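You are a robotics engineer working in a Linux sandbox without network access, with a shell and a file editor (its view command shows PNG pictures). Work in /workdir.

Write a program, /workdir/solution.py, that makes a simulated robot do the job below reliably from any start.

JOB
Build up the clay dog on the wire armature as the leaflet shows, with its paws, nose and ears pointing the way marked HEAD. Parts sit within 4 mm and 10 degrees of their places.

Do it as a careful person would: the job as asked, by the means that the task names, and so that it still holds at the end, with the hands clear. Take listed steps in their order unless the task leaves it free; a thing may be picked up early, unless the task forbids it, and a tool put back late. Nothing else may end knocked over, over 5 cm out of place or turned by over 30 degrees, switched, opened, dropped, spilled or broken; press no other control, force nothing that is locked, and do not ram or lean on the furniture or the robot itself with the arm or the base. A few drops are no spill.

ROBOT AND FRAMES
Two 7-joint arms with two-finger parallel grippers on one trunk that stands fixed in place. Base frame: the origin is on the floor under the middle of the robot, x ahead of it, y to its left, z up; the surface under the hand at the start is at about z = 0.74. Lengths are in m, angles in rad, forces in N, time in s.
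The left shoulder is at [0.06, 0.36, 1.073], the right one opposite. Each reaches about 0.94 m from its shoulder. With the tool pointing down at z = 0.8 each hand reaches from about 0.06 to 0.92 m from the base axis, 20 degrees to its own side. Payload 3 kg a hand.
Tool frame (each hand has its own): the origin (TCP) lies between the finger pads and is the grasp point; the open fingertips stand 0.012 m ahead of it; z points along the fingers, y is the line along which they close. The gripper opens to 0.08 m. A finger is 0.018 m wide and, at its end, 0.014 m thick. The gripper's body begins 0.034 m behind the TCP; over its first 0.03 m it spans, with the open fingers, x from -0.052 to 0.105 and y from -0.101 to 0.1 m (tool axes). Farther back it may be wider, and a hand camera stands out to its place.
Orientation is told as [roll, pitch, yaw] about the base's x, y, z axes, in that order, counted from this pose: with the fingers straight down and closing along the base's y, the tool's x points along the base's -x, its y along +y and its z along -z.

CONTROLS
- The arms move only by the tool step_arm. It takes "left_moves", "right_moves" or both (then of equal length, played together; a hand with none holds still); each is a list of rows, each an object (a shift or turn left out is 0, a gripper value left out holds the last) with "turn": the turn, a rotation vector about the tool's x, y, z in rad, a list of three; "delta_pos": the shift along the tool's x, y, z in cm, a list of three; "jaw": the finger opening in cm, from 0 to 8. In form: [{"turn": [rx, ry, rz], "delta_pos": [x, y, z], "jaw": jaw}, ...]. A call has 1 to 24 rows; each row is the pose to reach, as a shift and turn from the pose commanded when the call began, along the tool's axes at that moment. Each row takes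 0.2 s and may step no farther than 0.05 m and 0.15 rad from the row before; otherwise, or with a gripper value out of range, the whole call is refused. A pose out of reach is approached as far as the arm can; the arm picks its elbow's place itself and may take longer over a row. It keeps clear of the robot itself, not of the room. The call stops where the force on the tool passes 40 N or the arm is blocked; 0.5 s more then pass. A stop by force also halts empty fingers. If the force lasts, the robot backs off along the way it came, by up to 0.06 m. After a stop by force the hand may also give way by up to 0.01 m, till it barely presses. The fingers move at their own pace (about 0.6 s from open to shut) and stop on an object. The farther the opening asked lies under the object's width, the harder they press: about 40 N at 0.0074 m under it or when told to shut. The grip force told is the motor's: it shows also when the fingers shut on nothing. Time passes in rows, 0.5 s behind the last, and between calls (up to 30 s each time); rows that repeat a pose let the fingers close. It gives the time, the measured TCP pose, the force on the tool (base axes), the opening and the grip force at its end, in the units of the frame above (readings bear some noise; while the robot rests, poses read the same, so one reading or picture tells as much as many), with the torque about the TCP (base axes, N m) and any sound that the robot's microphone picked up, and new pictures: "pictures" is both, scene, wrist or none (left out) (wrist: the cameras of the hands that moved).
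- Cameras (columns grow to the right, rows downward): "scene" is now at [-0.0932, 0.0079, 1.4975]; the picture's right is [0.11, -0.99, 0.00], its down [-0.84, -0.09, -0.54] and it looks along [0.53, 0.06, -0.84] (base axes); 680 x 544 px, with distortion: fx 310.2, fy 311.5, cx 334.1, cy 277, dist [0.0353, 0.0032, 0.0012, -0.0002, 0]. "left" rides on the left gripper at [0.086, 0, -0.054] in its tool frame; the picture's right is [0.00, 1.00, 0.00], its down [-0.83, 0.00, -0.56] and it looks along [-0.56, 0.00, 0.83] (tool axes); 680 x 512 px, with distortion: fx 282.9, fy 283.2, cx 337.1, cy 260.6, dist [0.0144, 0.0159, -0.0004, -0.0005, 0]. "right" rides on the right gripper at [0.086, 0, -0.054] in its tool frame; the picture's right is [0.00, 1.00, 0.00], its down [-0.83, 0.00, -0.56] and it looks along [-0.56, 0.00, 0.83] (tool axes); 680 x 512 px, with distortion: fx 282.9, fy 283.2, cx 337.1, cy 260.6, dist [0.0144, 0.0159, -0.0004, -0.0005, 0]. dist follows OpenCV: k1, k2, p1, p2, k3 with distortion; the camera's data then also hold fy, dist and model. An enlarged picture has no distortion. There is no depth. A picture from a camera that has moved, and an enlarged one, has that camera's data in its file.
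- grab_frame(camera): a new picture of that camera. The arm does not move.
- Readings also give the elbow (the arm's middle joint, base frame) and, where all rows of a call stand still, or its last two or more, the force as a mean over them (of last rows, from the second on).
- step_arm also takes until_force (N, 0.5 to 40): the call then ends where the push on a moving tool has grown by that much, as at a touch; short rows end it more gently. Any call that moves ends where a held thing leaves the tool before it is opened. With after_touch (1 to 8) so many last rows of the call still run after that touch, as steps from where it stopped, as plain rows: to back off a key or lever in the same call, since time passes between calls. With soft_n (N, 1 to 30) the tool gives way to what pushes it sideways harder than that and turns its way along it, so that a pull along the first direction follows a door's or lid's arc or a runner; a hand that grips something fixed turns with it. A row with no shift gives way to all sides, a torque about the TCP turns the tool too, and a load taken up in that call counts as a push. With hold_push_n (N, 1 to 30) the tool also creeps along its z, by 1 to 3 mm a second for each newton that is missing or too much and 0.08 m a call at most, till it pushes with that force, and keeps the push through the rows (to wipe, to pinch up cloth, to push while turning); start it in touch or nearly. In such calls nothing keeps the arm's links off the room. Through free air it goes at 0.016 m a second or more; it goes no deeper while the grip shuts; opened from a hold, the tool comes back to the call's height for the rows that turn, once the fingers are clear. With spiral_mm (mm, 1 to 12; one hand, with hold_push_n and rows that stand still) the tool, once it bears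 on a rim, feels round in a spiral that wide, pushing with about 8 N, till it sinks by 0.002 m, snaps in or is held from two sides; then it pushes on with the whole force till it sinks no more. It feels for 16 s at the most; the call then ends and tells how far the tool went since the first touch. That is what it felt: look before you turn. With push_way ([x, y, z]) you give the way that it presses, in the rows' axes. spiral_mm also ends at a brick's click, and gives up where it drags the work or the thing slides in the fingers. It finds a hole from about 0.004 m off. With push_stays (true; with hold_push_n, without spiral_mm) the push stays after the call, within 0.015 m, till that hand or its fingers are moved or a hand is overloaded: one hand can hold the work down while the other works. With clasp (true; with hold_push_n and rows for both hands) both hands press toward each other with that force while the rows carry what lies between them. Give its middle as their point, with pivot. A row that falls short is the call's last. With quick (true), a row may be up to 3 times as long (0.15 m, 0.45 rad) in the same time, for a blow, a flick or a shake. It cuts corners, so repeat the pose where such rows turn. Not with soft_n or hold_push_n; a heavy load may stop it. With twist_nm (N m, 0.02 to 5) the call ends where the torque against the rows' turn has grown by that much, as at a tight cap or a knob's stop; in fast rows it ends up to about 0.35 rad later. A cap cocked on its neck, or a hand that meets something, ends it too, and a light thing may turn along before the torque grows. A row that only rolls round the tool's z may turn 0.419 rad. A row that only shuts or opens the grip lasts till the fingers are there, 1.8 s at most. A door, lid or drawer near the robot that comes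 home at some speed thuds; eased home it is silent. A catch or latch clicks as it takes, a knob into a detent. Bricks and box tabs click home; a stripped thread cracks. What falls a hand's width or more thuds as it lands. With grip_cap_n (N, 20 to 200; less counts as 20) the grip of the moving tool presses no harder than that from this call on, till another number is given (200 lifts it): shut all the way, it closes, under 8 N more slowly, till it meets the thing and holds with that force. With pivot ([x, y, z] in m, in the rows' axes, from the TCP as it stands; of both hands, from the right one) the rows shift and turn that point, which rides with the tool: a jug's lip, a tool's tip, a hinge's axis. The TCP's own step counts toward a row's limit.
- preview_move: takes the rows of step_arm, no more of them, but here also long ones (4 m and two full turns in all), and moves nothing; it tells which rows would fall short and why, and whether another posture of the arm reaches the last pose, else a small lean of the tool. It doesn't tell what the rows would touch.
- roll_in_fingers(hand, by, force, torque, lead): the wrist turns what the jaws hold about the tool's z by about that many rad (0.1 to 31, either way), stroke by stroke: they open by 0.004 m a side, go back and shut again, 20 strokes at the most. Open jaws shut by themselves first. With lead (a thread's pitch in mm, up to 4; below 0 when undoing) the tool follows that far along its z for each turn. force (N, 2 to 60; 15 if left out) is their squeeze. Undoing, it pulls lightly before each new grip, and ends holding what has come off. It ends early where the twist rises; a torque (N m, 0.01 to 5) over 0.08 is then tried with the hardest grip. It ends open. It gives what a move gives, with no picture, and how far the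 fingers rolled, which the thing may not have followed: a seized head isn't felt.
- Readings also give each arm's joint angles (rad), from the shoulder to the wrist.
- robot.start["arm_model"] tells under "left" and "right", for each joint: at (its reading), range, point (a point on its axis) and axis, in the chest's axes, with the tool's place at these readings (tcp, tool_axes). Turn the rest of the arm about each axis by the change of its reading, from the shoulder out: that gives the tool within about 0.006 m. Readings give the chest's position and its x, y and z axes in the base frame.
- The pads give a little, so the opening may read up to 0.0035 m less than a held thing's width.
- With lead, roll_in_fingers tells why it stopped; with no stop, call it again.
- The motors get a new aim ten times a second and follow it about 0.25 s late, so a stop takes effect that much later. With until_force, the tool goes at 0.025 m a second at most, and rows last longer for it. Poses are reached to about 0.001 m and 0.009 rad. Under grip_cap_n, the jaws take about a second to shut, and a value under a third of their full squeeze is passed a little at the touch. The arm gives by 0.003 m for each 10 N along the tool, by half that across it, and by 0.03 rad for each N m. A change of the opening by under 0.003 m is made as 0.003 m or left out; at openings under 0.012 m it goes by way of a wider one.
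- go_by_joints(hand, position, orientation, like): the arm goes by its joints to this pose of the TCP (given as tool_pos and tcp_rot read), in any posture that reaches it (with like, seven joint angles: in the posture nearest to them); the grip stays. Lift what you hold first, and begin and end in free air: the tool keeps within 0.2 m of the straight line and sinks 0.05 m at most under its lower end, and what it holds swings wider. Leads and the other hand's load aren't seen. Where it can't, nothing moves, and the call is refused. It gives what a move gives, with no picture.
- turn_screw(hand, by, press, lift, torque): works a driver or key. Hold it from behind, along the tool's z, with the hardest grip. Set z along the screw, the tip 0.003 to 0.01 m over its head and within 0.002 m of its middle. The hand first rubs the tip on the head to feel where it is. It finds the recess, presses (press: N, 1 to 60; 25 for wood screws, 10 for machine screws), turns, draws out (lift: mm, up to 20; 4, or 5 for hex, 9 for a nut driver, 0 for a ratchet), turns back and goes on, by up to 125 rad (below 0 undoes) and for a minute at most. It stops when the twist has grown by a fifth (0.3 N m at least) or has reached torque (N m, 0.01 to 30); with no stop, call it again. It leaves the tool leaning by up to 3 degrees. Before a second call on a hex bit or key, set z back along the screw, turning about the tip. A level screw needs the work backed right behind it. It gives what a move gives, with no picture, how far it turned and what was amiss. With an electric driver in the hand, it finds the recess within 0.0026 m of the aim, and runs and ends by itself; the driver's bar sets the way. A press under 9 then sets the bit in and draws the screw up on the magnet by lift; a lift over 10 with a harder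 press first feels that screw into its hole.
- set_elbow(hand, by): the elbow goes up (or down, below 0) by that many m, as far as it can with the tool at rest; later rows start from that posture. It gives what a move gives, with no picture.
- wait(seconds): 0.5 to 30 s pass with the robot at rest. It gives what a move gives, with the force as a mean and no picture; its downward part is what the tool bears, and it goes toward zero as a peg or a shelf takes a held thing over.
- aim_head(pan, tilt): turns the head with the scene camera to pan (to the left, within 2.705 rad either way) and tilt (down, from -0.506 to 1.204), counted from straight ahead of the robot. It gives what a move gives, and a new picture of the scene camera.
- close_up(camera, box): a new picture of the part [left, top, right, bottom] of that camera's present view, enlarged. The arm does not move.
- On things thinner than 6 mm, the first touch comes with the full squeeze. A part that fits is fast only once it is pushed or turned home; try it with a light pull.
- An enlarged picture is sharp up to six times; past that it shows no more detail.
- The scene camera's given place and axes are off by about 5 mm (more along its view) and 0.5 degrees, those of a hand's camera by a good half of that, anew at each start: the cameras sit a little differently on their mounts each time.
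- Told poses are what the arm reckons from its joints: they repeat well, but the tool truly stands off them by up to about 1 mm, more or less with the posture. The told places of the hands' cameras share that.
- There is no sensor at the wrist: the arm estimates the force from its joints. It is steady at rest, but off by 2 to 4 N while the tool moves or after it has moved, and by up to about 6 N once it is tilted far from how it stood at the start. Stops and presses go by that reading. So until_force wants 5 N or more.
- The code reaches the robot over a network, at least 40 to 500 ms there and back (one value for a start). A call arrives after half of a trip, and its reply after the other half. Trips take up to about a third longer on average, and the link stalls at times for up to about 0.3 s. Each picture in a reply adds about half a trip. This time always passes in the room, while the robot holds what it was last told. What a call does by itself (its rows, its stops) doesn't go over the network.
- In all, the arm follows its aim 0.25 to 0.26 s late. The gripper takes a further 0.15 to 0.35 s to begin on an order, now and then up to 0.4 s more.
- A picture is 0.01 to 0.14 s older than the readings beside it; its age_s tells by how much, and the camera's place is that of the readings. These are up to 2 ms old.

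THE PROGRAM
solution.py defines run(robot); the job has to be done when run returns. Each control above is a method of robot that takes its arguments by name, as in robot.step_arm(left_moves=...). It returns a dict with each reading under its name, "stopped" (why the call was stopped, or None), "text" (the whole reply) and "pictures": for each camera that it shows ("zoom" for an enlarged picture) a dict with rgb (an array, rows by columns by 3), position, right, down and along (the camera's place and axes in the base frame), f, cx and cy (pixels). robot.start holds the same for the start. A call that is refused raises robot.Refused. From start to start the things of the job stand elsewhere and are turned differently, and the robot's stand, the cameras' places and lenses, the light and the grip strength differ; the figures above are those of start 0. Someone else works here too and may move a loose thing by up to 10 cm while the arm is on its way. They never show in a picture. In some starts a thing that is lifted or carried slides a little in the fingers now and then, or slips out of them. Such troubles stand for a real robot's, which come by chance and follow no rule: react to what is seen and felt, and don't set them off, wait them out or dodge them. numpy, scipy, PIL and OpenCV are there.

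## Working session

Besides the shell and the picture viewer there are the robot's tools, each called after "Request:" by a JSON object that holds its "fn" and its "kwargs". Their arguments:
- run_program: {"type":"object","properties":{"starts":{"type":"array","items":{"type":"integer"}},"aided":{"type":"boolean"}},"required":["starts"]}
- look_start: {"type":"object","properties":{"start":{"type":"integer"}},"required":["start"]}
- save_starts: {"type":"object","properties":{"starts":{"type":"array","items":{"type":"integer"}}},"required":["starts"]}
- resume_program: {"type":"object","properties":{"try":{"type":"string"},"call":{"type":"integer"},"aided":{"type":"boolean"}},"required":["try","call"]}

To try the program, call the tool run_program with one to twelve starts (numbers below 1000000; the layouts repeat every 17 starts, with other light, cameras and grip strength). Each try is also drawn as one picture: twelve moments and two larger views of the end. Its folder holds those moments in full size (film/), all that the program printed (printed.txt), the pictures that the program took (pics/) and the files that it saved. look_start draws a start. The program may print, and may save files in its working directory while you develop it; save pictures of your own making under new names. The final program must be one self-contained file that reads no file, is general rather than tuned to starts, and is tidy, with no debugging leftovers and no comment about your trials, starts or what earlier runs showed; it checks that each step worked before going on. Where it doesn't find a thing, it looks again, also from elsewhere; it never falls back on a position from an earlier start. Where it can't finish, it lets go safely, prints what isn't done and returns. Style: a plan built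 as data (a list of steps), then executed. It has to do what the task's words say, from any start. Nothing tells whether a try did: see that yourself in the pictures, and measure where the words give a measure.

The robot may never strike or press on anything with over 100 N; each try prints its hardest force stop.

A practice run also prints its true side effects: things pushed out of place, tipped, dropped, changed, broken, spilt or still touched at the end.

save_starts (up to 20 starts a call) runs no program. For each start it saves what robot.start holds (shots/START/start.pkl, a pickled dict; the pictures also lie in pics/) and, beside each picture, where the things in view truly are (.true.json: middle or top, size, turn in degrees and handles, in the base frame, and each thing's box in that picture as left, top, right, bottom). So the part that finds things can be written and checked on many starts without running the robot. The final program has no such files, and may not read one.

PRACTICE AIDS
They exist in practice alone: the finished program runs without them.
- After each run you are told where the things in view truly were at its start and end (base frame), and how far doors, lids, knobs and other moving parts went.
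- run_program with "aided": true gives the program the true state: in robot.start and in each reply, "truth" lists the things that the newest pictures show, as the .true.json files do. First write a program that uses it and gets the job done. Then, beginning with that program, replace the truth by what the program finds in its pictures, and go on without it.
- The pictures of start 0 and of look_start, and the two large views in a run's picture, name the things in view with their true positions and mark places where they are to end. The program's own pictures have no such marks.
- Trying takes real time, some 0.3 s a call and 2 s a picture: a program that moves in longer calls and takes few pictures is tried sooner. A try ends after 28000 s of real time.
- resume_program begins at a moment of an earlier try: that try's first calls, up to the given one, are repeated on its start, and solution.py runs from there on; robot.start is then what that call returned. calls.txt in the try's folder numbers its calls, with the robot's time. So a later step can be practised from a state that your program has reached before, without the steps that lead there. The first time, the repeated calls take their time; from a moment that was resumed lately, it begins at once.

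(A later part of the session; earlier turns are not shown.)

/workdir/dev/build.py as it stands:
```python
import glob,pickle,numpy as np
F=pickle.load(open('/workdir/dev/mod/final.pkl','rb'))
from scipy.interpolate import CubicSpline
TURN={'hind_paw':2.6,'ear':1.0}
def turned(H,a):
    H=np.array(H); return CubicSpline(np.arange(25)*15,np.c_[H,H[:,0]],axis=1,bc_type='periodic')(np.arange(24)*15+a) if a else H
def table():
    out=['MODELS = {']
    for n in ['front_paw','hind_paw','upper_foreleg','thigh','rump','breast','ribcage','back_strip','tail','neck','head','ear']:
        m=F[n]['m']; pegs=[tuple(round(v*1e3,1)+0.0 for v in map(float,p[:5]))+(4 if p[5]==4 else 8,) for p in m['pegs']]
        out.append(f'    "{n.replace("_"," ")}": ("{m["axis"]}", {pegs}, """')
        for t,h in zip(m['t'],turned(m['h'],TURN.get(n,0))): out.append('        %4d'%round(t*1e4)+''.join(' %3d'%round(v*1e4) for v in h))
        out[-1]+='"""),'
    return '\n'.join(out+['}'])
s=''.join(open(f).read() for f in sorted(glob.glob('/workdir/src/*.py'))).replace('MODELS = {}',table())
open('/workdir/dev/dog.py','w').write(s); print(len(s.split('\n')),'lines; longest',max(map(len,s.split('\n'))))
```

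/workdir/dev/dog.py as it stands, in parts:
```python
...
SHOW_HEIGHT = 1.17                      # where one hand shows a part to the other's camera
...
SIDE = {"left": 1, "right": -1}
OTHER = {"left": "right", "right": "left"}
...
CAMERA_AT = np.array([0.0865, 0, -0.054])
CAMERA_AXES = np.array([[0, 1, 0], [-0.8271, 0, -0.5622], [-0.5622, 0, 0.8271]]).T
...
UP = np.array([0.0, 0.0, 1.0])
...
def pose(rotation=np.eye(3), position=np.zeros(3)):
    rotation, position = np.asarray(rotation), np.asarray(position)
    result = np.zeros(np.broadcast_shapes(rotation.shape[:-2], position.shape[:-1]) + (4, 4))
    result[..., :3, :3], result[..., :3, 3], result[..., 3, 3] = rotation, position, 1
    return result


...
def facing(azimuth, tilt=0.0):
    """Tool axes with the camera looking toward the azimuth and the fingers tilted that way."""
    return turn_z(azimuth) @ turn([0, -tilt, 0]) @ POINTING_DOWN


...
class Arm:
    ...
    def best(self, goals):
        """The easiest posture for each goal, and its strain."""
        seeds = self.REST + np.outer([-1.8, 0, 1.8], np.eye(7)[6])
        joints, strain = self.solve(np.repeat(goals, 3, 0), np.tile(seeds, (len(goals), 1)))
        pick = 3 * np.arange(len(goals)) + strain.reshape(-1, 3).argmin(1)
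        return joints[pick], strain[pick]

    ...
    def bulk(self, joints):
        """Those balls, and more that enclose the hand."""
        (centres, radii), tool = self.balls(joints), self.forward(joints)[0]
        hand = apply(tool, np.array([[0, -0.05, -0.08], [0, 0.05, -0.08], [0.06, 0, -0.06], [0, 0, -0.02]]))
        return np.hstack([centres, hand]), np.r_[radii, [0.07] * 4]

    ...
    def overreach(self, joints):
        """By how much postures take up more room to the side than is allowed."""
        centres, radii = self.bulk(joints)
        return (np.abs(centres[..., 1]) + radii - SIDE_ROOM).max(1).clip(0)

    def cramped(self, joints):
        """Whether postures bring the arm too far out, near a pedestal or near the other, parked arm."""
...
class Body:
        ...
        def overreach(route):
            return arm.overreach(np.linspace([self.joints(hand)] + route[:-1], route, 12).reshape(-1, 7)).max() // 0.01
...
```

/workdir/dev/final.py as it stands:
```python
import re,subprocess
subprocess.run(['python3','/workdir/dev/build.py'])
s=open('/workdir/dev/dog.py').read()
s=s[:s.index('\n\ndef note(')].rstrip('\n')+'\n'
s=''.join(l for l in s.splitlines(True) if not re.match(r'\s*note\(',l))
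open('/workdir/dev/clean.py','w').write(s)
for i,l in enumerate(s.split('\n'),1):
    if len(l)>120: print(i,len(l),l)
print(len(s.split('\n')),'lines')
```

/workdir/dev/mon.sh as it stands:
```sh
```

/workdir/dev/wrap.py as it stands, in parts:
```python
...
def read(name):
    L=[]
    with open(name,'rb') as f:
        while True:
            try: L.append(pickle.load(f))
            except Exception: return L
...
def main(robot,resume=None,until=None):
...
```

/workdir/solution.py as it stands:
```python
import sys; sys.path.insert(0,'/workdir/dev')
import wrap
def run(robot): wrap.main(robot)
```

```bash
cd /workdir/dev; export OMP_NUM_THREADS=1 OPENBLAS_NUM_THREADS=1; python3 final.py; python3 lint.py; cat > q1.py <<'E'
import wrap,glob,pickle
from dog import *
np.set_printoptions(precision=2,suppress=True,linewidth=200)
A={}
for d in sorted(glob.glob('/workdir/runs/02[1-7]_start*')):
    try:
        L=wrap.read(d+'/states.pkl')
        z=L[0][2]
    except Exception as e: continue
    n=int(d.split('start')[1]); A[n%17]=(z['d']['armature'],z['arms'])
for k in sorted(A):
    F,arms=A[k]; x,y=F[:2,3]; out=[]
    for hand in SIDE:
        other=OTHER[hand]
        for h,a in arms.items(): a.side=SIDE[h]
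        spot = np.array([np.clip(x + 0.03, 0.5, 0.64), 0.5 * y + SIDE[hand] * 0.29, SHOW_HEIGHT])
        shown,s1 = arms[hand].best(pose(facing(0), [spot]))
        axes = facing(SIDE[hand] * np.pi / 2, np.radians(60))
        stand = pose(axes, [spot - 0.02 * UP - axes @ (0.235 * CAMERA_AXES[:, 2] + CAMERA_AT)])
        j,s2=arms[other].best(stand)
        P=np.array([np.r_[shown[0][:6], roll] for roll in np.linspace(-2.9,1.3,12)])
        c1,r1=arms[hand].bulk(P); c2,r2=arms[other].bulk(j)
        gap=(np.linalg.norm(c1[:,:,None]-c2[0][None,None],axis=3)-r1[:,None]-r2).min()
        out.append('%s spot %s s %.2f %.2f gap %.3f over %.3f %.3f cr %d lowest %.3f'%(hand[0],spot[:2],s1[0],s2[0],gap,arms[hand].overreach(P).max(),arms[other].overreach(j).max(),arms[hand].cramped(P).any(),(c2[0][:,2]-r2).min()))
    print(k,F[:2,3],' | '.join(out))
E
python3 q1.py; diff <(cat ../src_027/*.py) <(cat ../src/*.py) | head -220
```

```text
2139 lines; longest 127
2125 lines
unused def run
adapted {'change'}
postures {'arm'}
[]
0 [ 0.5 -0. ] l spot [0.53 0.29] s 0.13 1.72 gap -0.024 over 0.000 0.000 cr 0 lowest 1.089 | r spot [ 0.53 -0.29] s 0.13 1.72 gap -0.024 over 0.000 0.000 cr 0 lowest 1.089
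1 [0.5 0. ] l spot [0.53 0.29] s 0.13 1.72 gap -0.024 over 0.000 0.000 cr 0 lowest 1.089 | r spot [ 0.53 -0.29] s 0.13 1.72 gap -0.024 over 0.000 0.000 cr 0 lowest 1.089
2 [0.5  0.05] l spot [0.53 0.32] s 0.12 1.68 gap -0.025 over 0.000 0.000 cr 0 lowest 1.089 | r spot [ 0.53 -0.26] s 0.14 1.74 gap -0.022 over 0.000 0.000 cr 0 lowest 1.089
3 [ 0.55 -0.05] l spot [0.58 0.26] s 0.14 1.56 gap -0.023 over 0.000 0.000 cr 0 lowest 1.089 | r spot [ 0.58 -0.32] s 0.11 1.47 gap -0.026 over 0.000 0.000 cr 0 lowest 1.089
5 [0.55 0.1 ] l spot [0.58 0.34] s 0.10 1.40 gap -0.027 over 0.000 0.000 cr 0 lowest 1.089 | r spot [ 0.58 -0.24] s 0.15 1.59 gap -0.021 over 0.000 0.000 cr 0 lowest 1.089
7 [0.45 0.1 ] l spot [0.5  0.34] s 0.11 1.75 gap -0.027 over 0.000 0.000 cr 0 lowest 1.089 | r spot [ 0.5  -0.24] s 0.16 1.83 gap -0.020 over 0.000 0.000 cr 0 lowest 1.089
8 [0.5  0.05] l spot [0.53 0.31] s 0.12 1.68 gap -0.025 over 0.000 0.000 cr 0 lowest 1.089 | r spot [ 0.53 -0.27] s 0.14 1.74 gap -0.022 over 0.000 0.000 cr 0 lowest 1.089
9 [0.55 0.05] l spot [0.58 0.32] s 0.11 1.48 gap -0.026 over 0.000 0.000 cr 0 lowest 1.089 | r spot [ 0.58 -0.26] s 0.14 1.57 gap -0.023 over 0.000 0.000 cr 0 lowest 1.089
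11 [0.65 0.05] l spot [0.64 0.31] s 0.12 1.20 gap -0.026 over 0.000 0.000 cr 0 lowest 1.089 | r spot [ 0.64 -0.27] s 0.15 1.33 gap -0.023 over 0.000 0.000 cr 0 lowest 1.089
15 [0.55 0.  ] l spot [0.58 0.29] s 0.12 1.53 gap -0.024 over 0.000 0.000 cr 0 lowest 1.089 | r spot [ 0.58 -0.29] s 0.12 1.53 gap -0.024 over 0.000 0.000 cr 0 lowest 1.089
60c60
< SHOW_AT = np.array([0.5, 0.27, 1.17])   # where the left hand shows a part to the right one's camera
---
> SHOW_HEIGHT = 1.17                      # where one hand shows a part to the other's camera
790c790
<     """A map of heights in cells of 1 mm."""
---
>     """A map of heights in cells of 1 mm, beginning at a corner."""
792,793c792,793
<     def __init__(self, heights):
<         self.heights, self.wider = heights, {}
---
>     def __init__(self, heights, corner=AREA[0]):
>         self.heights, self.corner, self.wider = heights, corner, {}
796,797c796,797
<     def level(cls, height):
<         return cls(np.full(np.round(1000 * (AREA[1] - AREA[0])).astype(int), height, np.float32))
---
>     def level(cls, height, area=AREA):
>         return cls(np.full(np.round(1000 * (area[1] - area[0])).astype(int), height, np.float32), area[0])
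800c800
<         index = (1000 * (points[..., :2] - AREA[0]) + 0.5).astype(np.int32)
---
>         index = (1000 * (points[..., :2] - self.corner) + 0.5).astype(np.int32)
810c810
<         return Relief(heights)
---
>         return Relief(heights, self.corner)
818c818
<             self.wider[margin] = Relief(cv2.dilate(self.heights, disc(1000 * margin)))
---
>             self.wider[margin] = Relief(cv2.dilate(self.heights, disc(1000 * margin)), self.corner)
908a909,915
>     def neighbours(self, things, reach):
>         """The loose parts within reach of some parts or places, the nearest first."""
>         tree = cKDTree(np.vstack([apply(thing.frame, thing.shape.skin) for thing in things]))
>         gaps = {part: tree.query(part.skin[::10])[0].min() for part in self.loose
>                 if all(part.frame is not thing.frame for thing in things)}
>         return sorted((part for part in gaps if gaps[part] < reach), key=gaps.get)
> 
1008a1016,1018
> # Records of a grip that has failed and of a detour by way of the table; "up" is the side of the part that was up.
> Fault = namedtuple("Fault", "up axes cost")
> Detour = namedtuple("Detour", "up shape low")
1098a1109
>     low = False
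1107,1108c1118,1119
<         """The moves whose grip has failed on such a part, lying as it does here."""
<         return [move for move in self.shape.faults if move.start.frame[2, :3] @ self.frame[2, :3] > 0.95]
---
>         """The grips that have failed on such a part, lying as it does here."""
>         return [fault for fault in self.shape.faults if fault.up @ self.frame[2, :3] > 0.95]
1117,1118c1128,1129
<         return sum(move.cost / 2.5 * (np.abs(axes[..., 1] @ move.grip[:3, 1]) + axes[..., 2] @ move.grip[:3, 2] > 1.9)
<                    for move in self.faults)
---
>         return sum(cost / 2.5 * (np.abs(axes[..., 1] @ other[:, 1]) + axes[..., 2] @ other[:, 2] > 1.9)
>                    for _, other, cost in self.faults)
1122c1133,1134
<         return Relief.level(0).plus(apply(self.frame, self.shape.skin))
---
>         skin = apply(self.frame, self.shape.skin)
>         return Relief.level(0, [skin[:, :2].min(0).round(3) - 0.01, skin[:, :2].max(0) + 0.01]).plus(skin)
1181a1194,1195
>     low = True
> 
1286c1300
<         repeats = sum(place.shape is shape and place.frame[2, :3] @ rest[2] > 0.98 for place in detours)
---
>         repeats = sum(detour.shape is shape and detour.up @ rest[2] > 0.98 for detour in detours)
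1533c1547
< def fault(move, reason):
---
> def failure(move, reason):
1535c1549
<     move.start.shape.faults.append(move)
---
>     move.start.shape.faults.append(Fault(move.start.frame[2, :3], move.grip[:3, :3], move.cost))
1627c1641,1642
<         spot = SHOW_AT * [1, SIDE[hand], 1]
---
>         x, y = self.scene.armature[:2, 3]
>         spot = np.array([np.clip(x + 0.03, 0.5, 0.64), 0.5 * y + SIDE[hand] * 0.29, SHOW_HEIGHT])
1692,1693c1707,1708
<     def choose(self, step, parts, detours):
<         """The next move: to a seat if a good grip allows it, else to the table to make room for one.
---
>     def moves(self, step, parts, detours):
>         """Yields the next move as each way of finding one gives it, or None, from the safest to the riskiest.
1706c1721
<         leeways = LEEWAYS[min(sum(not isinstance(place, Nearby) for place in detours) // 3, 2):]
---
>         leeways = LEEWAYS[min(sum(not detour.low and detour.shape is shape for detour in detours) // 3, 2):]
1708,1710c1723,1725
<             move = cheapest_move(arms, group, seats(LEEWAYS[0][1]), SURE)
<             for start in group if len(detours) < 7 else ():
<                 move = move or find_easing(arms, scene, start, len(detours))
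---
>             yield cheapest_move(arms, group, seats(LEEWAYS[0][1]), SURE)
>             for start in group if len(detours) < 9 else ():
>                 yield find_easing(arms, scene, start, len(detours))
1711a1727,1728
>                 if limit > RISKIEST:
>                     yield from map(self.aside, scene.neighbours(group, 0.04))
1713c1730
<                 move = move or cheapest_move(arms, group, goals, limit + 2 * bool(detours))
---
>                 yield cheapest_move(arms, group, goals, limit + 2 * bool(detours))
1715c1732
<                     move = move or find_staging(arms, start, goals, scene.free_spots(start), limit, depth, detours)
---
>                     yield find_staging(arms, start, goals, scene.free_spots(start), limit, depth, detours)
1717,1719c1734
<                     move = move or cheapest_move(arms, group, [goal], limit)
<                 if move:
<                     return move
---
>                     yield cheapest_move(arms, group, [goal], limit)
1721,1730c1736,1743
<             move = find_tipping(arms, start, scene.free_spots(start), LEEWAYS[-1][0], detours)
<             if move:
<                 return move
<         distances = [min(cKDTree(part.skin).query(other.skin[::10])[0].min() for part in parts)
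<                      for other in scene.loose]
<         for distance, other in sorted(zip(distances, scene.loose), key=lambda pair: pair[0]):
<             move = distance < 0.07 and other not in parts and self.aside(other)
<             if move:
<                 return move
<         raise Trouble(f"no grip was found on the {shape.name}")
---
>             yield find_tipping(arms, start, scene.free_spots(start), LEEWAYS[-1][0], detours)
>         for other in scene.neighbours(parts, 0.07):
>             yield self.aside(other, 16)
> 
>     def choose(self, step, parts, detours):
>         for move in filter(None, self.moves(step, parts, detours)):
>             return move
>         raise Trouble(f"no grip was found on the {step.part}")
1732,1733c1745,1746
<     def aside(self, part):
<         """A move that takes a loose part to a free spot, if there is one."""
---
>     def aside(self, part, limit=None):
>         """A move that takes a loose part to a free spot: with a sure grip, or low, or else within a cost limit."""
1738c1751
<         return staging(SURE) or find_shift(self.body.arms, self.scene, start) or staging(16)
---
>         return staging(SURE) or find_shift(self.body.arms, self.scene, start) or limit and staging(limit)
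1798c1811
<         raise fault(move, f"the {move.start.shape.name} sits badly in the fingers")
---
>         raise failure(move, f"the {move.start.shape.name} sits badly in the fingers")
1806c1819
<             if isinstance(goal, Nearby):
---
>             if goal.low:
1842c1855
<                 if isinstance(move.goal, Nearby):
---
>                 if move.goal.low:
1851,1852c1864,1865
<         if move.start.choosy and (grip is None or loosened(move, grip) and not isinstance(move.goal, Nearby)):
<             raise fault(move, f"the {move.start.shape.name} has shifted in the fingers")
---
>         if move.start.choosy and (grip is None or loosened(move, grip) and not move.goal.low):
>             raise failure(move, f"the {move.start.shape.name} has shifted in the fingers")
1857c1870
<         body, hand, low = self.body, move.hand, isinstance(move.goal, Nearby)
---
>         body, hand = self.body, move.hand
1859c1872
<             body.slide(hand, raised(body.tool(hand), 0.03), step=0.015) or low or body.rise(hand)
---
>             body.slide(hand, raised(body.tool(hand), 0.03), step=0.015)
1860a1874,1876
>             if not move.goal.low:
>                 body.rise(hand)
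>                 grip = self.secure(move, self.glance(move))
1862c1878
<                 if not low:
---
>                 if move.goal.entry:
1897c1913
<             raise fault(move, f"the fingers missed the {shape.name}")
---
>             raise failure(move, f"the fingers missed the {shape.name}")
1917c1933
<         move = self.aside(part)
---
>         move = self.aside(part, 16)
1929c1945
<             for move in filter(None, map(self.aside, self.hemmed_in(step))):
---
>             for move in filter(None, (self.aside(part, 16) for part in self.hemmed_in(step))):
1941c1957,1958
<                 detours = [] if move.goal.entry else detours + [move.goal]
---
>                 detour = Detour(move.goal.frame[2, :3], move.goal.shape, move.goal.low)
>                 detours = [] if move.goal.entry else detours + [detour]
```

```bash
cd /workdir; for d in runs/027_start*; do echo $d $(tail -1 $d/printed.txt | cut -c1-100); done; cat dev/mon.sh; cp dev/clean.py solution.py; cp dev/clean.py dev/clean_028.py; rm -rf src_028; cp -r src src_028; df -h /workdir | tail -1; du -sh runs
```

```text
runs/027_start238 calls 1855 sim 3695 cpu 352 real 4241 rss 703
runs/027_start239 calls 1593 sim 2778 cpu 251 real 3633 rss 427
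runs/027_start240 calls 1979 sim 3904 cpu 419 real 4499 rss 497
runs/027_start241 calls 1499 sim 2812 cpu 211 real 3479 rss 342
runs/027_start243 calls 1946 sim 4435 cpu 339 real 4780 rss 634
runs/027_start245 821 Trying again, as the upper foreleg has shifted in the fingers.
runs/027_start246 calls 2389 sim 5032 cpu 772 real 5731 rss 535
runs/027_start247 calls 1898 sim 3443 cpu 326 real 4150 rss 499
runs/027_start249 calls 1271 sim 2160 cpu 271 real 2894 rss 453
runs/027_start253 calls 1866 sim 3543 cpu 259 real 4197 rss 511
/dev/vda        252G   21G   61G  26% /
17G	runs
```

```bash
cat /tmp/mon.txt | awk 'NR%10==1' | head -30
```

```text
11:53:01 360 3624 1 0.43
11:58:02 1755 2229 29 2.30
12:03:03 1924 2060 29 1.96
12:08:03 1889 2094 29 0.90
12:13:04 1937 2047 29 0.91
12:18:04 1885 2099 29 1.04
12:23:05 1898 2086 29 0.93
12:28:05 2209 1775 29 0.88
12:33:06 841 3142 9 0.75
12:38:06 648 3336 5 0.54
12:43:07 622 3362 5 0.69
12:48:07 632 3352 5 0.73
12:53:08 636 3348 5 0.74
12:58:09 371 3612 1 0.35
13:03:10 366 3618 1 0.33
13:08:10 724 3259 2 0.14
13:13:11 764 3220 2 1.92
13:18:11 750 3233 3 1.21
13:23:12 2555 1429 41 7.83
13:28:14 2874 1110 41 4.00
13:33:14 3080 904 41 1.53
13:38:15 3502 482 41 1.77
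13:43:16 3179 805 41 1.10
13:48:16 2800 1184 41 0.92
```

```bash
cd /workdir; cat > solution.py <<'E'
import sys; sys.path.insert(0,'/workdir/dev')
import wrap
def run(robot): wrap.main(robot)
E
cp solution.py dev/wrapper_solution.py; nohup bash dev/mon.sh >/dev/null 2>&1 &
sleep 1
```

```text
(no output)
```

Request:
{"fn": "run_program", "kwargs": {"starts": [255,256,257,258,262,264,266,270]}}

```text
start 255: the program ran to its end; ended at 3133 s after 1787 calls; force stops 0; side effects: none; picture: runs/028_start255/film.png
truly, at the start (base frame, m): clay front paw middle [0.402, 0.099, 0.766], turned -36.0 degrees; clay front paw middle [0.385, 0.021, 0.766], turned 137.0 degrees; clay hind paw middle [0.294, -0.269, 0.767], turned -128.0 degrees; clay hind paw middle [0.299, -0.046, 0.767], turned -149.0 degrees; clay upper foreleg middle [0.6, 0.304, 0.776], turned 58.0 degrees; clay upper foreleg middle [0.515, 0.217, 0.776], turned -105.0 degrees; clay thigh middle [0.461, -0.398, 0.765], turned 131.0 degrees; clay thigh middle [0.485, -0.209, 0.777], turned -52.0 degrees; clay breast middle [0.587, 0.206, 0.788], turned -90.0 degrees; clay rump middle [0.619, -0.065, 0.771], turned -86.0 degrees; clay ribcage middle [0.406, -0.115, 0.764], turned -5.0 degrees; clay back strip middle [0.584, -0.363, 0.76], turned 112.0 degrees; clay neck middle [0.589, 0.425, 0.755], turned -170.0 degrees; clay tail middle [0.585, -0.25, 0.782], turned -23.0 degrees; clay head middle [0.391, 0.248, 0.766], turned -159.0 degrees; clay ear middle [0.525, 0.382, 0.755], turned -165.0 degrees
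truly, at the end (base frame, m): clay front paw middle [0.485, 0.059, 0.794], turned -90.0 degrees; clay hind paw middle [0.485, -0.069, 0.795], turned -89.0 degrees; clay hind paw middle [0.513, -0.068, 0.795], turned -90.0 degrees; clay upper foreleg middle [0.514, 0.054, 0.844], turned -89.0 degrees; clay upper foreleg middle [0.485, 0.054, 0.844], turned -89.0 degrees; clay thigh middle [0.485, -0.065, 0.847], turned -90.0 degrees; clay thigh middle [0.514, -0.065, 0.847], turned -91.0 degrees; clay breast middle [0.499, 0.06, 0.904], turned -89.0 degrees; clay rump middle [0.5, -0.069, 0.903], turned -89.0 degrees; clay ribcage middle [0.499, -0.006, 0.895], turned -91.0 degrees; clay back strip middle [0.499, -0.014, 0.928], turned -90.0 degrees; clay neck middle [0.499, 0.068, 0.95], turned -90.0 degrees; clay tail middle [0.501, -0.084, 0.95], turned -92.0 degrees; clay head middle [0.499, 0.091, 0.983], turned -90.0 degrees; clay ear middle [0.509, 0.07, 1.008], turned -87.0 degrees; clay ear middle [0.488, 0.071, 1.008], turned -89.0 degrees
1068 Trying again, as the ribcage has shifted in the fingers.
1100 Trying again, as the ribcage slipped.
1786 The dog is built.
calls 1787 sim 3133 cpu 378 real 3243 rss 311

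start 256: the program ran to its end; ended at 3645 s after 1726 calls; force stops 0; side effects: none; picture: runs/028_start256/film.png
truly, at the start (base frame, m): clay front paw middle [0.303, 0.361, 0.766], turned -6.0 degrees; clay front paw middle [0.368, 0.061, 0.766], turned 87.0 degrees; clay hind paw middle [0.606, -0.345, 0.779], turned 128.0 degrees; clay hind paw middle [0.557, -0.411, 0.767], turned 89.0 degrees; clay upper foreleg middle [0.615, -0.006, 0.764], turned 75.0 degrees; clay upper foreleg middle [0.501, 0.414, 0.75], turned 33.0 degrees; clay thigh middle [0.659, -0.248, 0.765], turned 81.0 degrees; clay thigh middle [0.422, -0.426, 0.765], turned -86.0 degrees; clay breast middle [0.617, 0.119, 0.776], turned -123.0 degrees; clay rump middle [0.564, -0.197, 0.783], turned -118.0 degrees; clay ribcage middle [0.357, -0.066, 0.773], turned -116.0 degrees; clay back strip middle [0.649, -0.099, 0.748], turned -114.0 degrees; clay neck middle [0.665, 0.267, 0.77], turned -171.0 degrees; clay tail middle [0.28, -0.21, 0.77], turned -152.0 degrees; clay head middle [0.413, 0.407, 0.759], turned -1.0 degrees; clay ear middle [0.3, 0.197, 0.755], turned 73.0 degrees
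truly, at the end (base frame, m): clay front paw middle [0.486, 0.058, 0.794], turned -92.0 degrees; clay hind paw middle [0.485, -0.069, 0.795], turned -92.0 degrees; clay hind paw middle [0.514, -0.069, 0.795], turned -90.0 degrees; clay upper foreleg middle [0.485, 0.053, 0.844], turned -91.0 degrees; clay upper foreleg middle [0.515, 0.053, 0.844], turned -89.0 degrees; clay thigh middle [0.486, -0.065, 0.847], turned -91.0 degrees; clay thigh middle [0.515, -0.065, 0.847], turned -92.0 degrees; clay breast middle [0.499, 0.06, 0.904], turned -90.0 degrees; clay rump middle [0.5, -0.069, 0.903], turned -90.0 degrees; clay ribcage middle [0.5, -0.006, 0.895], turned -91.0 degrees; clay back strip middle [0.499, -0.015, 0.928], turned -90.0 degrees; clay neck middle [0.499, 0.067, 0.95], turned -90.0 degrees; clay tail middle [0.5, -0.084, 0.95], turned -87.0 degrees; clay head middle [0.499, 0.091, 0.983], turned -90.0 degrees; clay ear middle [0.489, 0.07, 1.008], turned -89.0 degrees; clay ear middle [0.51, 0.071, 1.008], turned -90.0 degrees
1542 Trying again, as the ear has shifted in the fingers.
1725 The dog is built.
calls 1726 sim 3645 cpu 202 real 3347 rss 309

start 257: the program ran to its end; ended at 3235 s after 1898 calls; force stops 0; side effects: none; picture: runs/028_start257/film.png
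truly, at the start (base frame, m): clay front paw middle [0.345, 0.13, 0.766], turned -110.0 degrees; clay front paw middle [0.65, 0.327, 0.766], turned -99.0 degrees; clay hind paw middle [0.473, -0.371, 0.767], turned -26.0 degrees; clay hind paw middle [0.283, 0.067, 0.767], turned 137.0 degrees; clay upper foreleg middle [0.316, 0.008, 0.764], turned -29.0 degrees; clay upper foreleg middle [0.293, 0.37, 0.75], turned -102.0 degrees; clay thigh middle [0.32, -0.079, 0.765], turned 2.0 degrees; clay thigh middle [0.654, -0.158, 0.765], turned -137.0 degrees; clay breast middle [0.621, 0.113, 0.776], turned -10.0 degrees; clay rump middle [0.602, 0.035, 0.771], turned 84.0 degrees; clay ribcage middle [0.49, -0.241, 0.785], turned -43.0 degrees; clay back strip middle [0.299, -0.217, 0.748], turned 122.0 degrees; clay neck middle [0.476, 0.343, 0.782], turned 91.0 degrees; clay tail middle [0.36, -0.376, 0.77], turned -45.0 degrees; clay head middle [0.396, 0.529, 0.759], turned -132.0 degrees; clay ear middle [0.478, 0.236, 0.755], turned -53.0 degrees
truly, at the end (base frame, m): clay front paw middle [0.486, 0.11, 0.794], turned -87.0 degrees; clay front paw middle [0.515, 0.11, 0.794], turned -95.0 degrees; clay hind paw middle [0.514, -0.018, 0.795], turned -91.0 degrees; clay hind paw middle [0.485, -0.019, 0.795], turned -91.0 degrees; clay upper foreleg middle [0.486, 0.104, 0.844], turned -89.0 degrees; clay thigh middle [0.485, -0.015, 0.847], turned -90.0 degrees; clay thigh middle [0.514, -0.014, 0.847], turned -90.0 degrees; clay breast middle [0.499, 0.11, 0.904], turned -89.0 degrees; clay rump middle [0.5, -0.018, 0.903], turned -90.0 degrees; clay ribcage middle [0.5, 0.043, 0.895], turned -90.0 degrees; clay back strip middle [0.5, 0.035, 0.928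], turned -90.0 degrees; clay neck middle [0.499, 0.118, 0.95], turned -87.0 degrees; clay tail middle [0.5, -0.033, 0.95], turned -90.0 degrees; clay head middle [0.497, 0.142, 0.983], turned -87.0 degrees; clay ear middle [0.508, 0.121, 1.008], turned -88.0 degrees; clay ear middle [0.487, 0.121, 1.008], turned -88.0 degrees
560 Trying again, as the hind paw has shifted in the fingers.
1320 Trying again, as the fingers missed the back strip.
1336 Trying again, as no grip was found on the back strip.
1897 The dog is built.
calls 1898 sim 3235 cpu 229 real 3190 rss 326

start 258: the program ran to its end; ended at 2524 s after 1551 calls; force stops 0; side effects: none; picture: runs/028_start258/film.png
truly, at the start (base frame, m): clay front paw middle [0.385, -0.085, 0.766], turned 57.0 degrees; clay front paw middle [0.37, -0.003, 0.766], turned 167.0 degrees; clay hind paw middle [0.364, -0.313, 0.767], turned -112.0 degrees; clay hind paw middle [0.438, -0.175, 0.767], turned 158.0 degrees; clay upper foreleg middle [0.436, -0.122, 0.764], turned -162.0 degrees; clay upper foreleg middle [0.393, 0.344, 0.764], turned -149.0 degrees; clay thigh middle [0.722, -0.096, 0.765], turned -9.0 degrees; clay thigh middle [0.444, -0.41, 0.777], turned 68.0 degrees; clay breast middle [0.455, 0.39, 0.777], turned -43.0 degrees; clay rump middle [0.441, -0.494, 0.777], turned -163.0 degrees; clay ribcage middle [0.428, -0.297, 0.785], turned -93.0 degrees; clay back strip middle [0.716, -0.253, 0.748], turned -19.0 degrees; clay neck middle [0.506, 0.168, 0.782], turned -169.0 degrees; clay tail middle [0.637, -0.427, 0.782], turned 156.0 degrees; clay head middle [0.659, 0.238, 0.771], turned 57.0 degrees; clay ear middle [0.561, 0.21, 0.767], turned 84.0 degrees
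truly, at the end (base frame, m): clay front paw middle [0.535, 0.01, 0.794], turned -89.0 degrees; clay front paw middle [0.564, 0.01, 0.794], turned -94.0 degrees; clay hind paw middle [0.564, -0.117, 0.795], turned -92.0 degrees; clay hind paw middle [0.536, -0.118, 0.795], turned -88.0 degrees; clay upper foreleg middle [0.535, 0.004, 0.844], turned -91.0 degrees; clay upper foreleg middle [0.564, 0.004, 0.844], turned -90.0 degrees; clay thigh middle [0.565, -0.115, 0.847], turned -91.0 degrees; clay thigh middle [0.535, -0.114, 0.847], turned -91.0 degrees; clay breast middle [0.55, 0.01, 0.904], turned -91.0 degrees; clay rump middle [0.549, -0.119, 0.903], turned -90.0 degrees; clay ribcage middle [0.55, -0.055, 0.895], turned -88.0 degrees; clay back strip middle [0.55, -0.064, 0.928], turned -88.0 degrees; clay neck middle [0.551, 0.019, 0.95], turned -93.0 degrees; clay tail middle [0.549, -0.134, 0.95], turned -90.0 degrees; clay head middle [0.551, 0.043, 0.983], turned -93.0 degrees; clay ear middle [0.56, 0.023, 1.008], turned -89.0 degrees
1550 The dog is built.
calls 1551 sim 2524 cpu 174 real 2626 rss 328

start 262: the program ran to its end; ended at 3507 s after 1943 calls; force stops 0; side effects: none; picture: runs/028_start262/film.png
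truly, at the start (base frame, m): clay front paw middle [0.547, 0.128, 0.766], turned -177.0 degrees; clay front paw middle [0.283, 0.243, 0.766], turned 68.0 degrees; clay hind paw middle [0.364, 0.058, 0.767], turned 46.0 degrees; clay hind paw middle [0.605, -0.225, 0.748], turned 95.0 degrees; clay upper foreleg middle [0.311, 0.514, 0.75], turned 180.0 degrees; clay upper foreleg middle [0.505, 0.492, 0.764], turned -140.0 degrees; clay thigh middle [0.512, -0.29, 0.765], turned -46.0 degrees; clay thigh middle [0.475, -0.195, 0.777], turned 70.0 degrees; clay breast middle [0.384, 0.534, 0.776], turned -7.0 degrees; clay rump middle [0.304, -0.325, 0.771], turned -37.0 degrees; clay ribcage middle [0.279, -0.016, 0.773], turned 20.0 degrees; clay back strip middle [0.514, -0.093, 0.76], turned 162.0 degrees; clay neck middle [0.362, 0.433, 0.782], turned 143.0 degrees; clay tail middle [0.439, -0.29, 0.77], turned -24.0 degrees; clay head middle [0.59, 0.212, 0.759], turned 47.0 degrees; clay ear middle [0.29, 0.144, 0.755], turned 39.0 degrees
truly, at the end (base frame, m): clay front paw middle [0.465, 0.159, 0.794], turned -89.0 degrees; clay front paw middle [0.436, 0.159, 0.794], turned -91.0 degrees; clay hind paw middle [0.436, 0.033, 0.795], turned -90.0 degrees; clay hind paw middle [0.464, 0.032, 0.795], turned -92.0 degrees; clay upper foreleg middle [0.435, 0.154, 0.844], turned -87.0 degrees; clay upper foreleg middle [0.465, 0.154, 0.844], turned -89.0 degrees; clay thigh middle [0.436, 0.036, 0.847], turned -91.0 degrees; clay breast middle [0.45, 0.16, 0.904], turned -90.0 degrees; clay rump middle [0.451, 0.031, 0.903], turned -90.0 degrees; clay ribcage middle [0.45, 0.095, 0.895], turned -91.0 degrees; clay back strip middle [0.45, 0.086,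 0.928], turned -90.0 degrees; clay neck middle [0.45, 0.168, 0.95], turned -90.0 degrees; clay tail middle [0.451, 0.016, 0.95], turned -90.0 degrees; clay head middle [0.45, 0.191, 0.983], turned -90.0 degrees; clay ear middle [0.44, 0.171, 1.008], turned -89.0 degrees; clay ear middle [0.46, 0.17, 1.008], turned -88.0 degrees
846 Trying again, as the upper foreleg has shifted in the fingers.
1942 The dog is built.
calls 1943 sim 3507 cpu 341 real 3489 rss 309

start 264: the program ran to its end; ended at 4043 s after 2379 calls; force stops 0; side effects: cd head0 on the floor; picture: runs/028_start264/film.png
truly, at the start (base frame, m): clay front paw middle [0.713, 0.268, 0.766], turned -77.0 degrees; clay front paw middle [0.33, 0.005, 0.766], turned -137.0 degrees; clay hind paw middle [0.341, -0.244, 0.767], turned -59.0 degrees; clay hind paw middle [0.456, -0.262, 0.779], turned 167.0 degrees; clay upper foreleg middle [0.364, 0.236, 0.75], turned -92.0 degrees; clay upper foreleg middle [0.487, 0.413, 0.776], turned 163.0 degrees; clay thigh middle [0.441, -0.046, 0.765], turned 67.0 degrees; clay thigh middle [0.412, -0.369, 0.751], turned 15.0 degrees; clay breast middle [0.397, 0.092, 0.776], turned -115.0 degrees; clay rump middle [0.59, -0.322, 0.783], turned -47.0 degrees; clay ribcage middle [0.721, -0.216, 0.773], turned 35.0 degrees; clay back strip middle [0.689, 0.03, 0.748], turned -37.0 degrees; clay neck middle [0.423, 0.181, 0.77], turned 124.0 degrees; clay tail middle [0.604, -0.104, 0.77], turned -17.0 degrees; clay head middle [0.591, 0.446, 0.767], turned 137.0 degrees; clay ear middle [0.687, 0.347, 0.755], turned -174.0 degrees
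truly, at the end (base frame, m): clay front paw middle [0.536, 0.11, 0.794], turned -89.0 degrees; clay hind paw middle [0.565, -0.018, 0.795], turned -92.0 degrees; clay hind paw middle [0.535, -0.017, 0.795], turned -91.0 degrees; clay upper foreleg middle [0.564, 0.104, 0.844], turned -89.0 degrees; clay upper foreleg middle [0.535, 0.104, 0.844], turned -87.0 degrees; clay thigh middle [0.565, -0.015, 0.847], turned -91.0 degrees; clay thigh middle [0.535, -0.014, 0.847], turned -91.0 degrees; clay breast middle [0.55, 0.11, 0.904], turned -90.0 degrees; clay rump middle [0.55, -0.018, 0.903], turned -89.0 degrees; clay ribcage middle [0.55, 0.044, 0.895], turned -90.0 degrees; clay back strip middle [0.549, 0.036, 0.928], turned -90.0 degrees; clay neck middle [0.55, 0.118, 0.95], turned -90.0 degrees; clay tail middle [0.55, -0.033, 0.95], turned -89.0 degrees; clay head middle [0.427, 0.337, 0.014], turned 23.0 degrees; clay ear middle [0.687, 0.347, 0.755], turned -174.0 degrees; clay ear middle [0.523, 0.456, 0.755], turned -74.0 degrees
476 Trying again, as the hind paw has shifted in the fingers.
963 Trying again, as the fingers missed the thigh.
1112 Trying again, as the fingers missed the thigh.
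1261 Trying again, as the right hand did not get there: stopped in row 1 (right hand): the held thing left the tool; the commanded pose is now the measured one.
1516 Trying again, as the rump slipped.
1993 Trying again, as the head slipped.
2378 Stopped, as the head was not found. Not done: head, ear.
calls 2379 sim 4042 cpu 336 real 3716 rss 408

start 266: the program ran to its end; ended at 2794 s after 1713 calls; force stops 0; side effects: none; picture: runs/028_start266/film.png
truly, at the start (base frame, m): clay front paw middle [0.496, -0.09, 0.766], turned 165.0 degrees; clay front paw middle [0.482, 0.051, 0.766], turned 37.0 degrees; clay hind paw middle [0.446, -0.105, 0.767], turned -78.0 degrees; clay hind paw middle [0.493, -0.262, 0.779], turned 68.0 degrees; clay upper foreleg middle [0.744, 0.257, 0.776], turned 140.0 degrees; clay upper foreleg middle [0.493, 0.198, 0.764], turned -26.0 degrees; clay thigh middle [0.638, -0.358, 0.751], turned -1.0 degrees; clay thigh middle [0.538, 0.021, 0.765], turned 2.0 degrees; clay breast middle [0.765, 0.164, 0.776], turned -27.0 degrees; clay rump middle [0.52, -0.392, 0.771], turned -159.0 degrees; clay ribcage middle [0.753, -0.083, 0.773], turned -102.0 degrees; clay back strip middle [0.656, -0.319, 0.76], turned -81.0 degrees; clay neck middle [0.675, 0.469, 0.776], turned 109.0 degrees; clay tail middle [0.478, -0.013, 0.77], turned -58.0 degrees; clay head middle [0.626, 0.264, 0.771], turned -179.0 degrees; clay ear middle [0.608, 0.443, 0.767], turned 144.0 degrees
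truly, at the end (base frame, m): clay front paw middle [0.636, 0.109, 0.794], turned -90.0 degrees; clay front paw middle [0.665, 0.11, 0.794], turned -90.0 degrees; clay hind paw middle [0.664, -0.019, 0.795], turned -91.0 degrees; clay hind paw middle [0.636, -0.018, 0.795], turned -91.0 degrees; clay upper foreleg middle [0.635, 0.103, 0.844], turned -88.0 degrees; clay upper foreleg middle [0.665, 0.103, 0.844], turned -90.0 degrees; clay thigh middle [0.636, -0.014, 0.847], turned -91.0 degrees; clay thigh middle [0.664, -0.014, 0.847], turned -91.0 degrees; clay breast middle [0.649, 0.11, 0.904], turned -89.0 degrees; clay rump middle [0.649, -0.019, 0.903], turned -89.0 degrees; clay ribcage middle [0.651, 0.044, 0.895], turned -87.0 degrees; clay back strip middle [0.651, 0.036, 0.928], turned -86.0 degrees; clay neck middle [0.649, 0.118, 0.95], turned -91.0 degrees; clay tail middle [0.649, -0.034, 0.95], turned -89.0 degrees; clay head middle [0.649, 0.142, 0.983], turned -92.0 degrees; clay ear middle [0.638, 0.122, 1.008], turned -90.0 degrees
982 Trying again, as the fingers missed the rump.
1712 The dog is built.
calls 1713 sim 2794 cpu 245 real 2914 rss 310

start 270: the program ran to its end; ended at 3444 s after 1678 calls; force stops 0; side effects: none; picture: runs/028_start270/film.png
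truly, at the start (base frame, m): clay front paw middle [0.46, -0.095, 0.766], turned -162.0 degrees; clay front paw middle [0.723, 0.219, 0.766], turned 147.0 degrees; clay hind paw middle [0.463, 0.107, 0.767], turned 121.0 degrees; clay hind paw middle [0.642, -0.231, 0.779], turned 165.0 degrees; clay upper foreleg middle [0.386, 0.429, 0.75], turned 75.0 degrees; clay upper foreleg middle [0.717, 0.053, 0.764], turned -119.0 degrees; clay thigh middle [0.526, -0.315, 0.777], turned -74.0 degrees; clay thigh middle [0.387, -0.15, 0.765], turned -170.0 degrees; clay breast middle [0.687, -0.068, 0.776], turned -15.0 degrees; clay rump middle [0.551, -0.43, 0.771], turned 118.0 degrees; clay ribcage middle [0.358, -0.054, 0.773], turned -149.0 degrees; clay back strip middle [0.441, -0.437, 0.748], turned 148.0 degrees; clay neck middle [0.388, 0.047, 0.77], turned -15.0 degrees; clay tail middle [0.36, -0.373, 0.77], turned -127.0 degrees; clay head middle [0.58, 0.392, 0.771], turned 140.0 degrees; clay ear middle [0.46, 0.356, 0.767], turned -55.0 degrees
truly, at the end (base frame, m): clay front paw middle [0.564, 0.059, 0.794], turned -90.0 degrees; clay front paw middle [0.536, 0.059, 0.794], turned -89.0 degrees; clay hind paw middle [0.534, -0.068, 0.795], turned -89.0 degrees; clay hind paw middle [0.564, -0.069, 0.795], turned -88.0 degrees; clay upper foreleg middle [0.565, 0.054, 0.844], turned -89.0 degrees; clay upper foreleg middle [0.535, 0.054, 0.844], turned -88.0 degrees; clay thigh middle [0.535, -0.065, 0.847], turned -90.0 degrees; clay thigh middle [0.565, -0.066, 0.847], turned -90.0 degrees; clay breast middle [0.55, 0.059, 0.904], turned -90.0 degrees; clay rump middle [0.55, -0.069, 0.903], turned -91.0 degrees; clay ribcage middle [0.549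, -0.006, 0.895], turned -91.0 degrees; clay back strip middle [0.549, -0.015, 0.928], turned -90.0 degrees; clay neck middle [0.549, 0.067, 0.95], turned -88.0 degrees; clay tail middle [0.55, -0.084, 0.95], turned -90.0 degrees; clay head middle [0.548, 0.09, 0.983], turned -87.0 degrees; clay ear middle [0.538, 0.069, 1.008], turned -88.0 degrees
1609 Trying again, as the fingers missed the ear.
1677 The dog is built.
calls 1678 sim 3443 cpu 215 real 3231 rss 308
```

```bash
cd /workdir/runs/028_start264; grep -n "" log.txt | awk -F: '$1>0' | grep -n -A40 "ATTEMPT head" | cut -d: -f3- | cut -c1-230 | head -70; sed -n '1975,1996p' calls.txt | cut -c1-200
```

```text
1941 3448s c310 ATTEMPT head



 the held thing left the tool; the commanded pose is now the measured one THUD



1993 3537s c313 ATTEMPT head
 head, ear.
1975 3506.3 s go_by_joints
1976 3507.5 s wait
1977 3507.7 s close_up
1978 3511.2 s go_by_joints
1979 3512.5 s wait
1980 3512.7 s close_up
1981 3516.8 s go_by_joints
1982 3517.9 s wait
1983 3518.1 s close_up
1984 3521.6 s go_by_joints
1985 3524.7 s go_by_joints
1986 3525.8 s wait
1987 3526.0 s close_up
1988 3529.2 s go_by_joints
1989 3530.4 s wait
1990 3530.6 s close_up
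1991 3535.6 s go_by_joints
1992 3536.8 s wait
1993 3536.9 s close_up
1994 3539.7 s go_by_joints
1995 3540.8 s wait
1996 3541.0 s close_up
```

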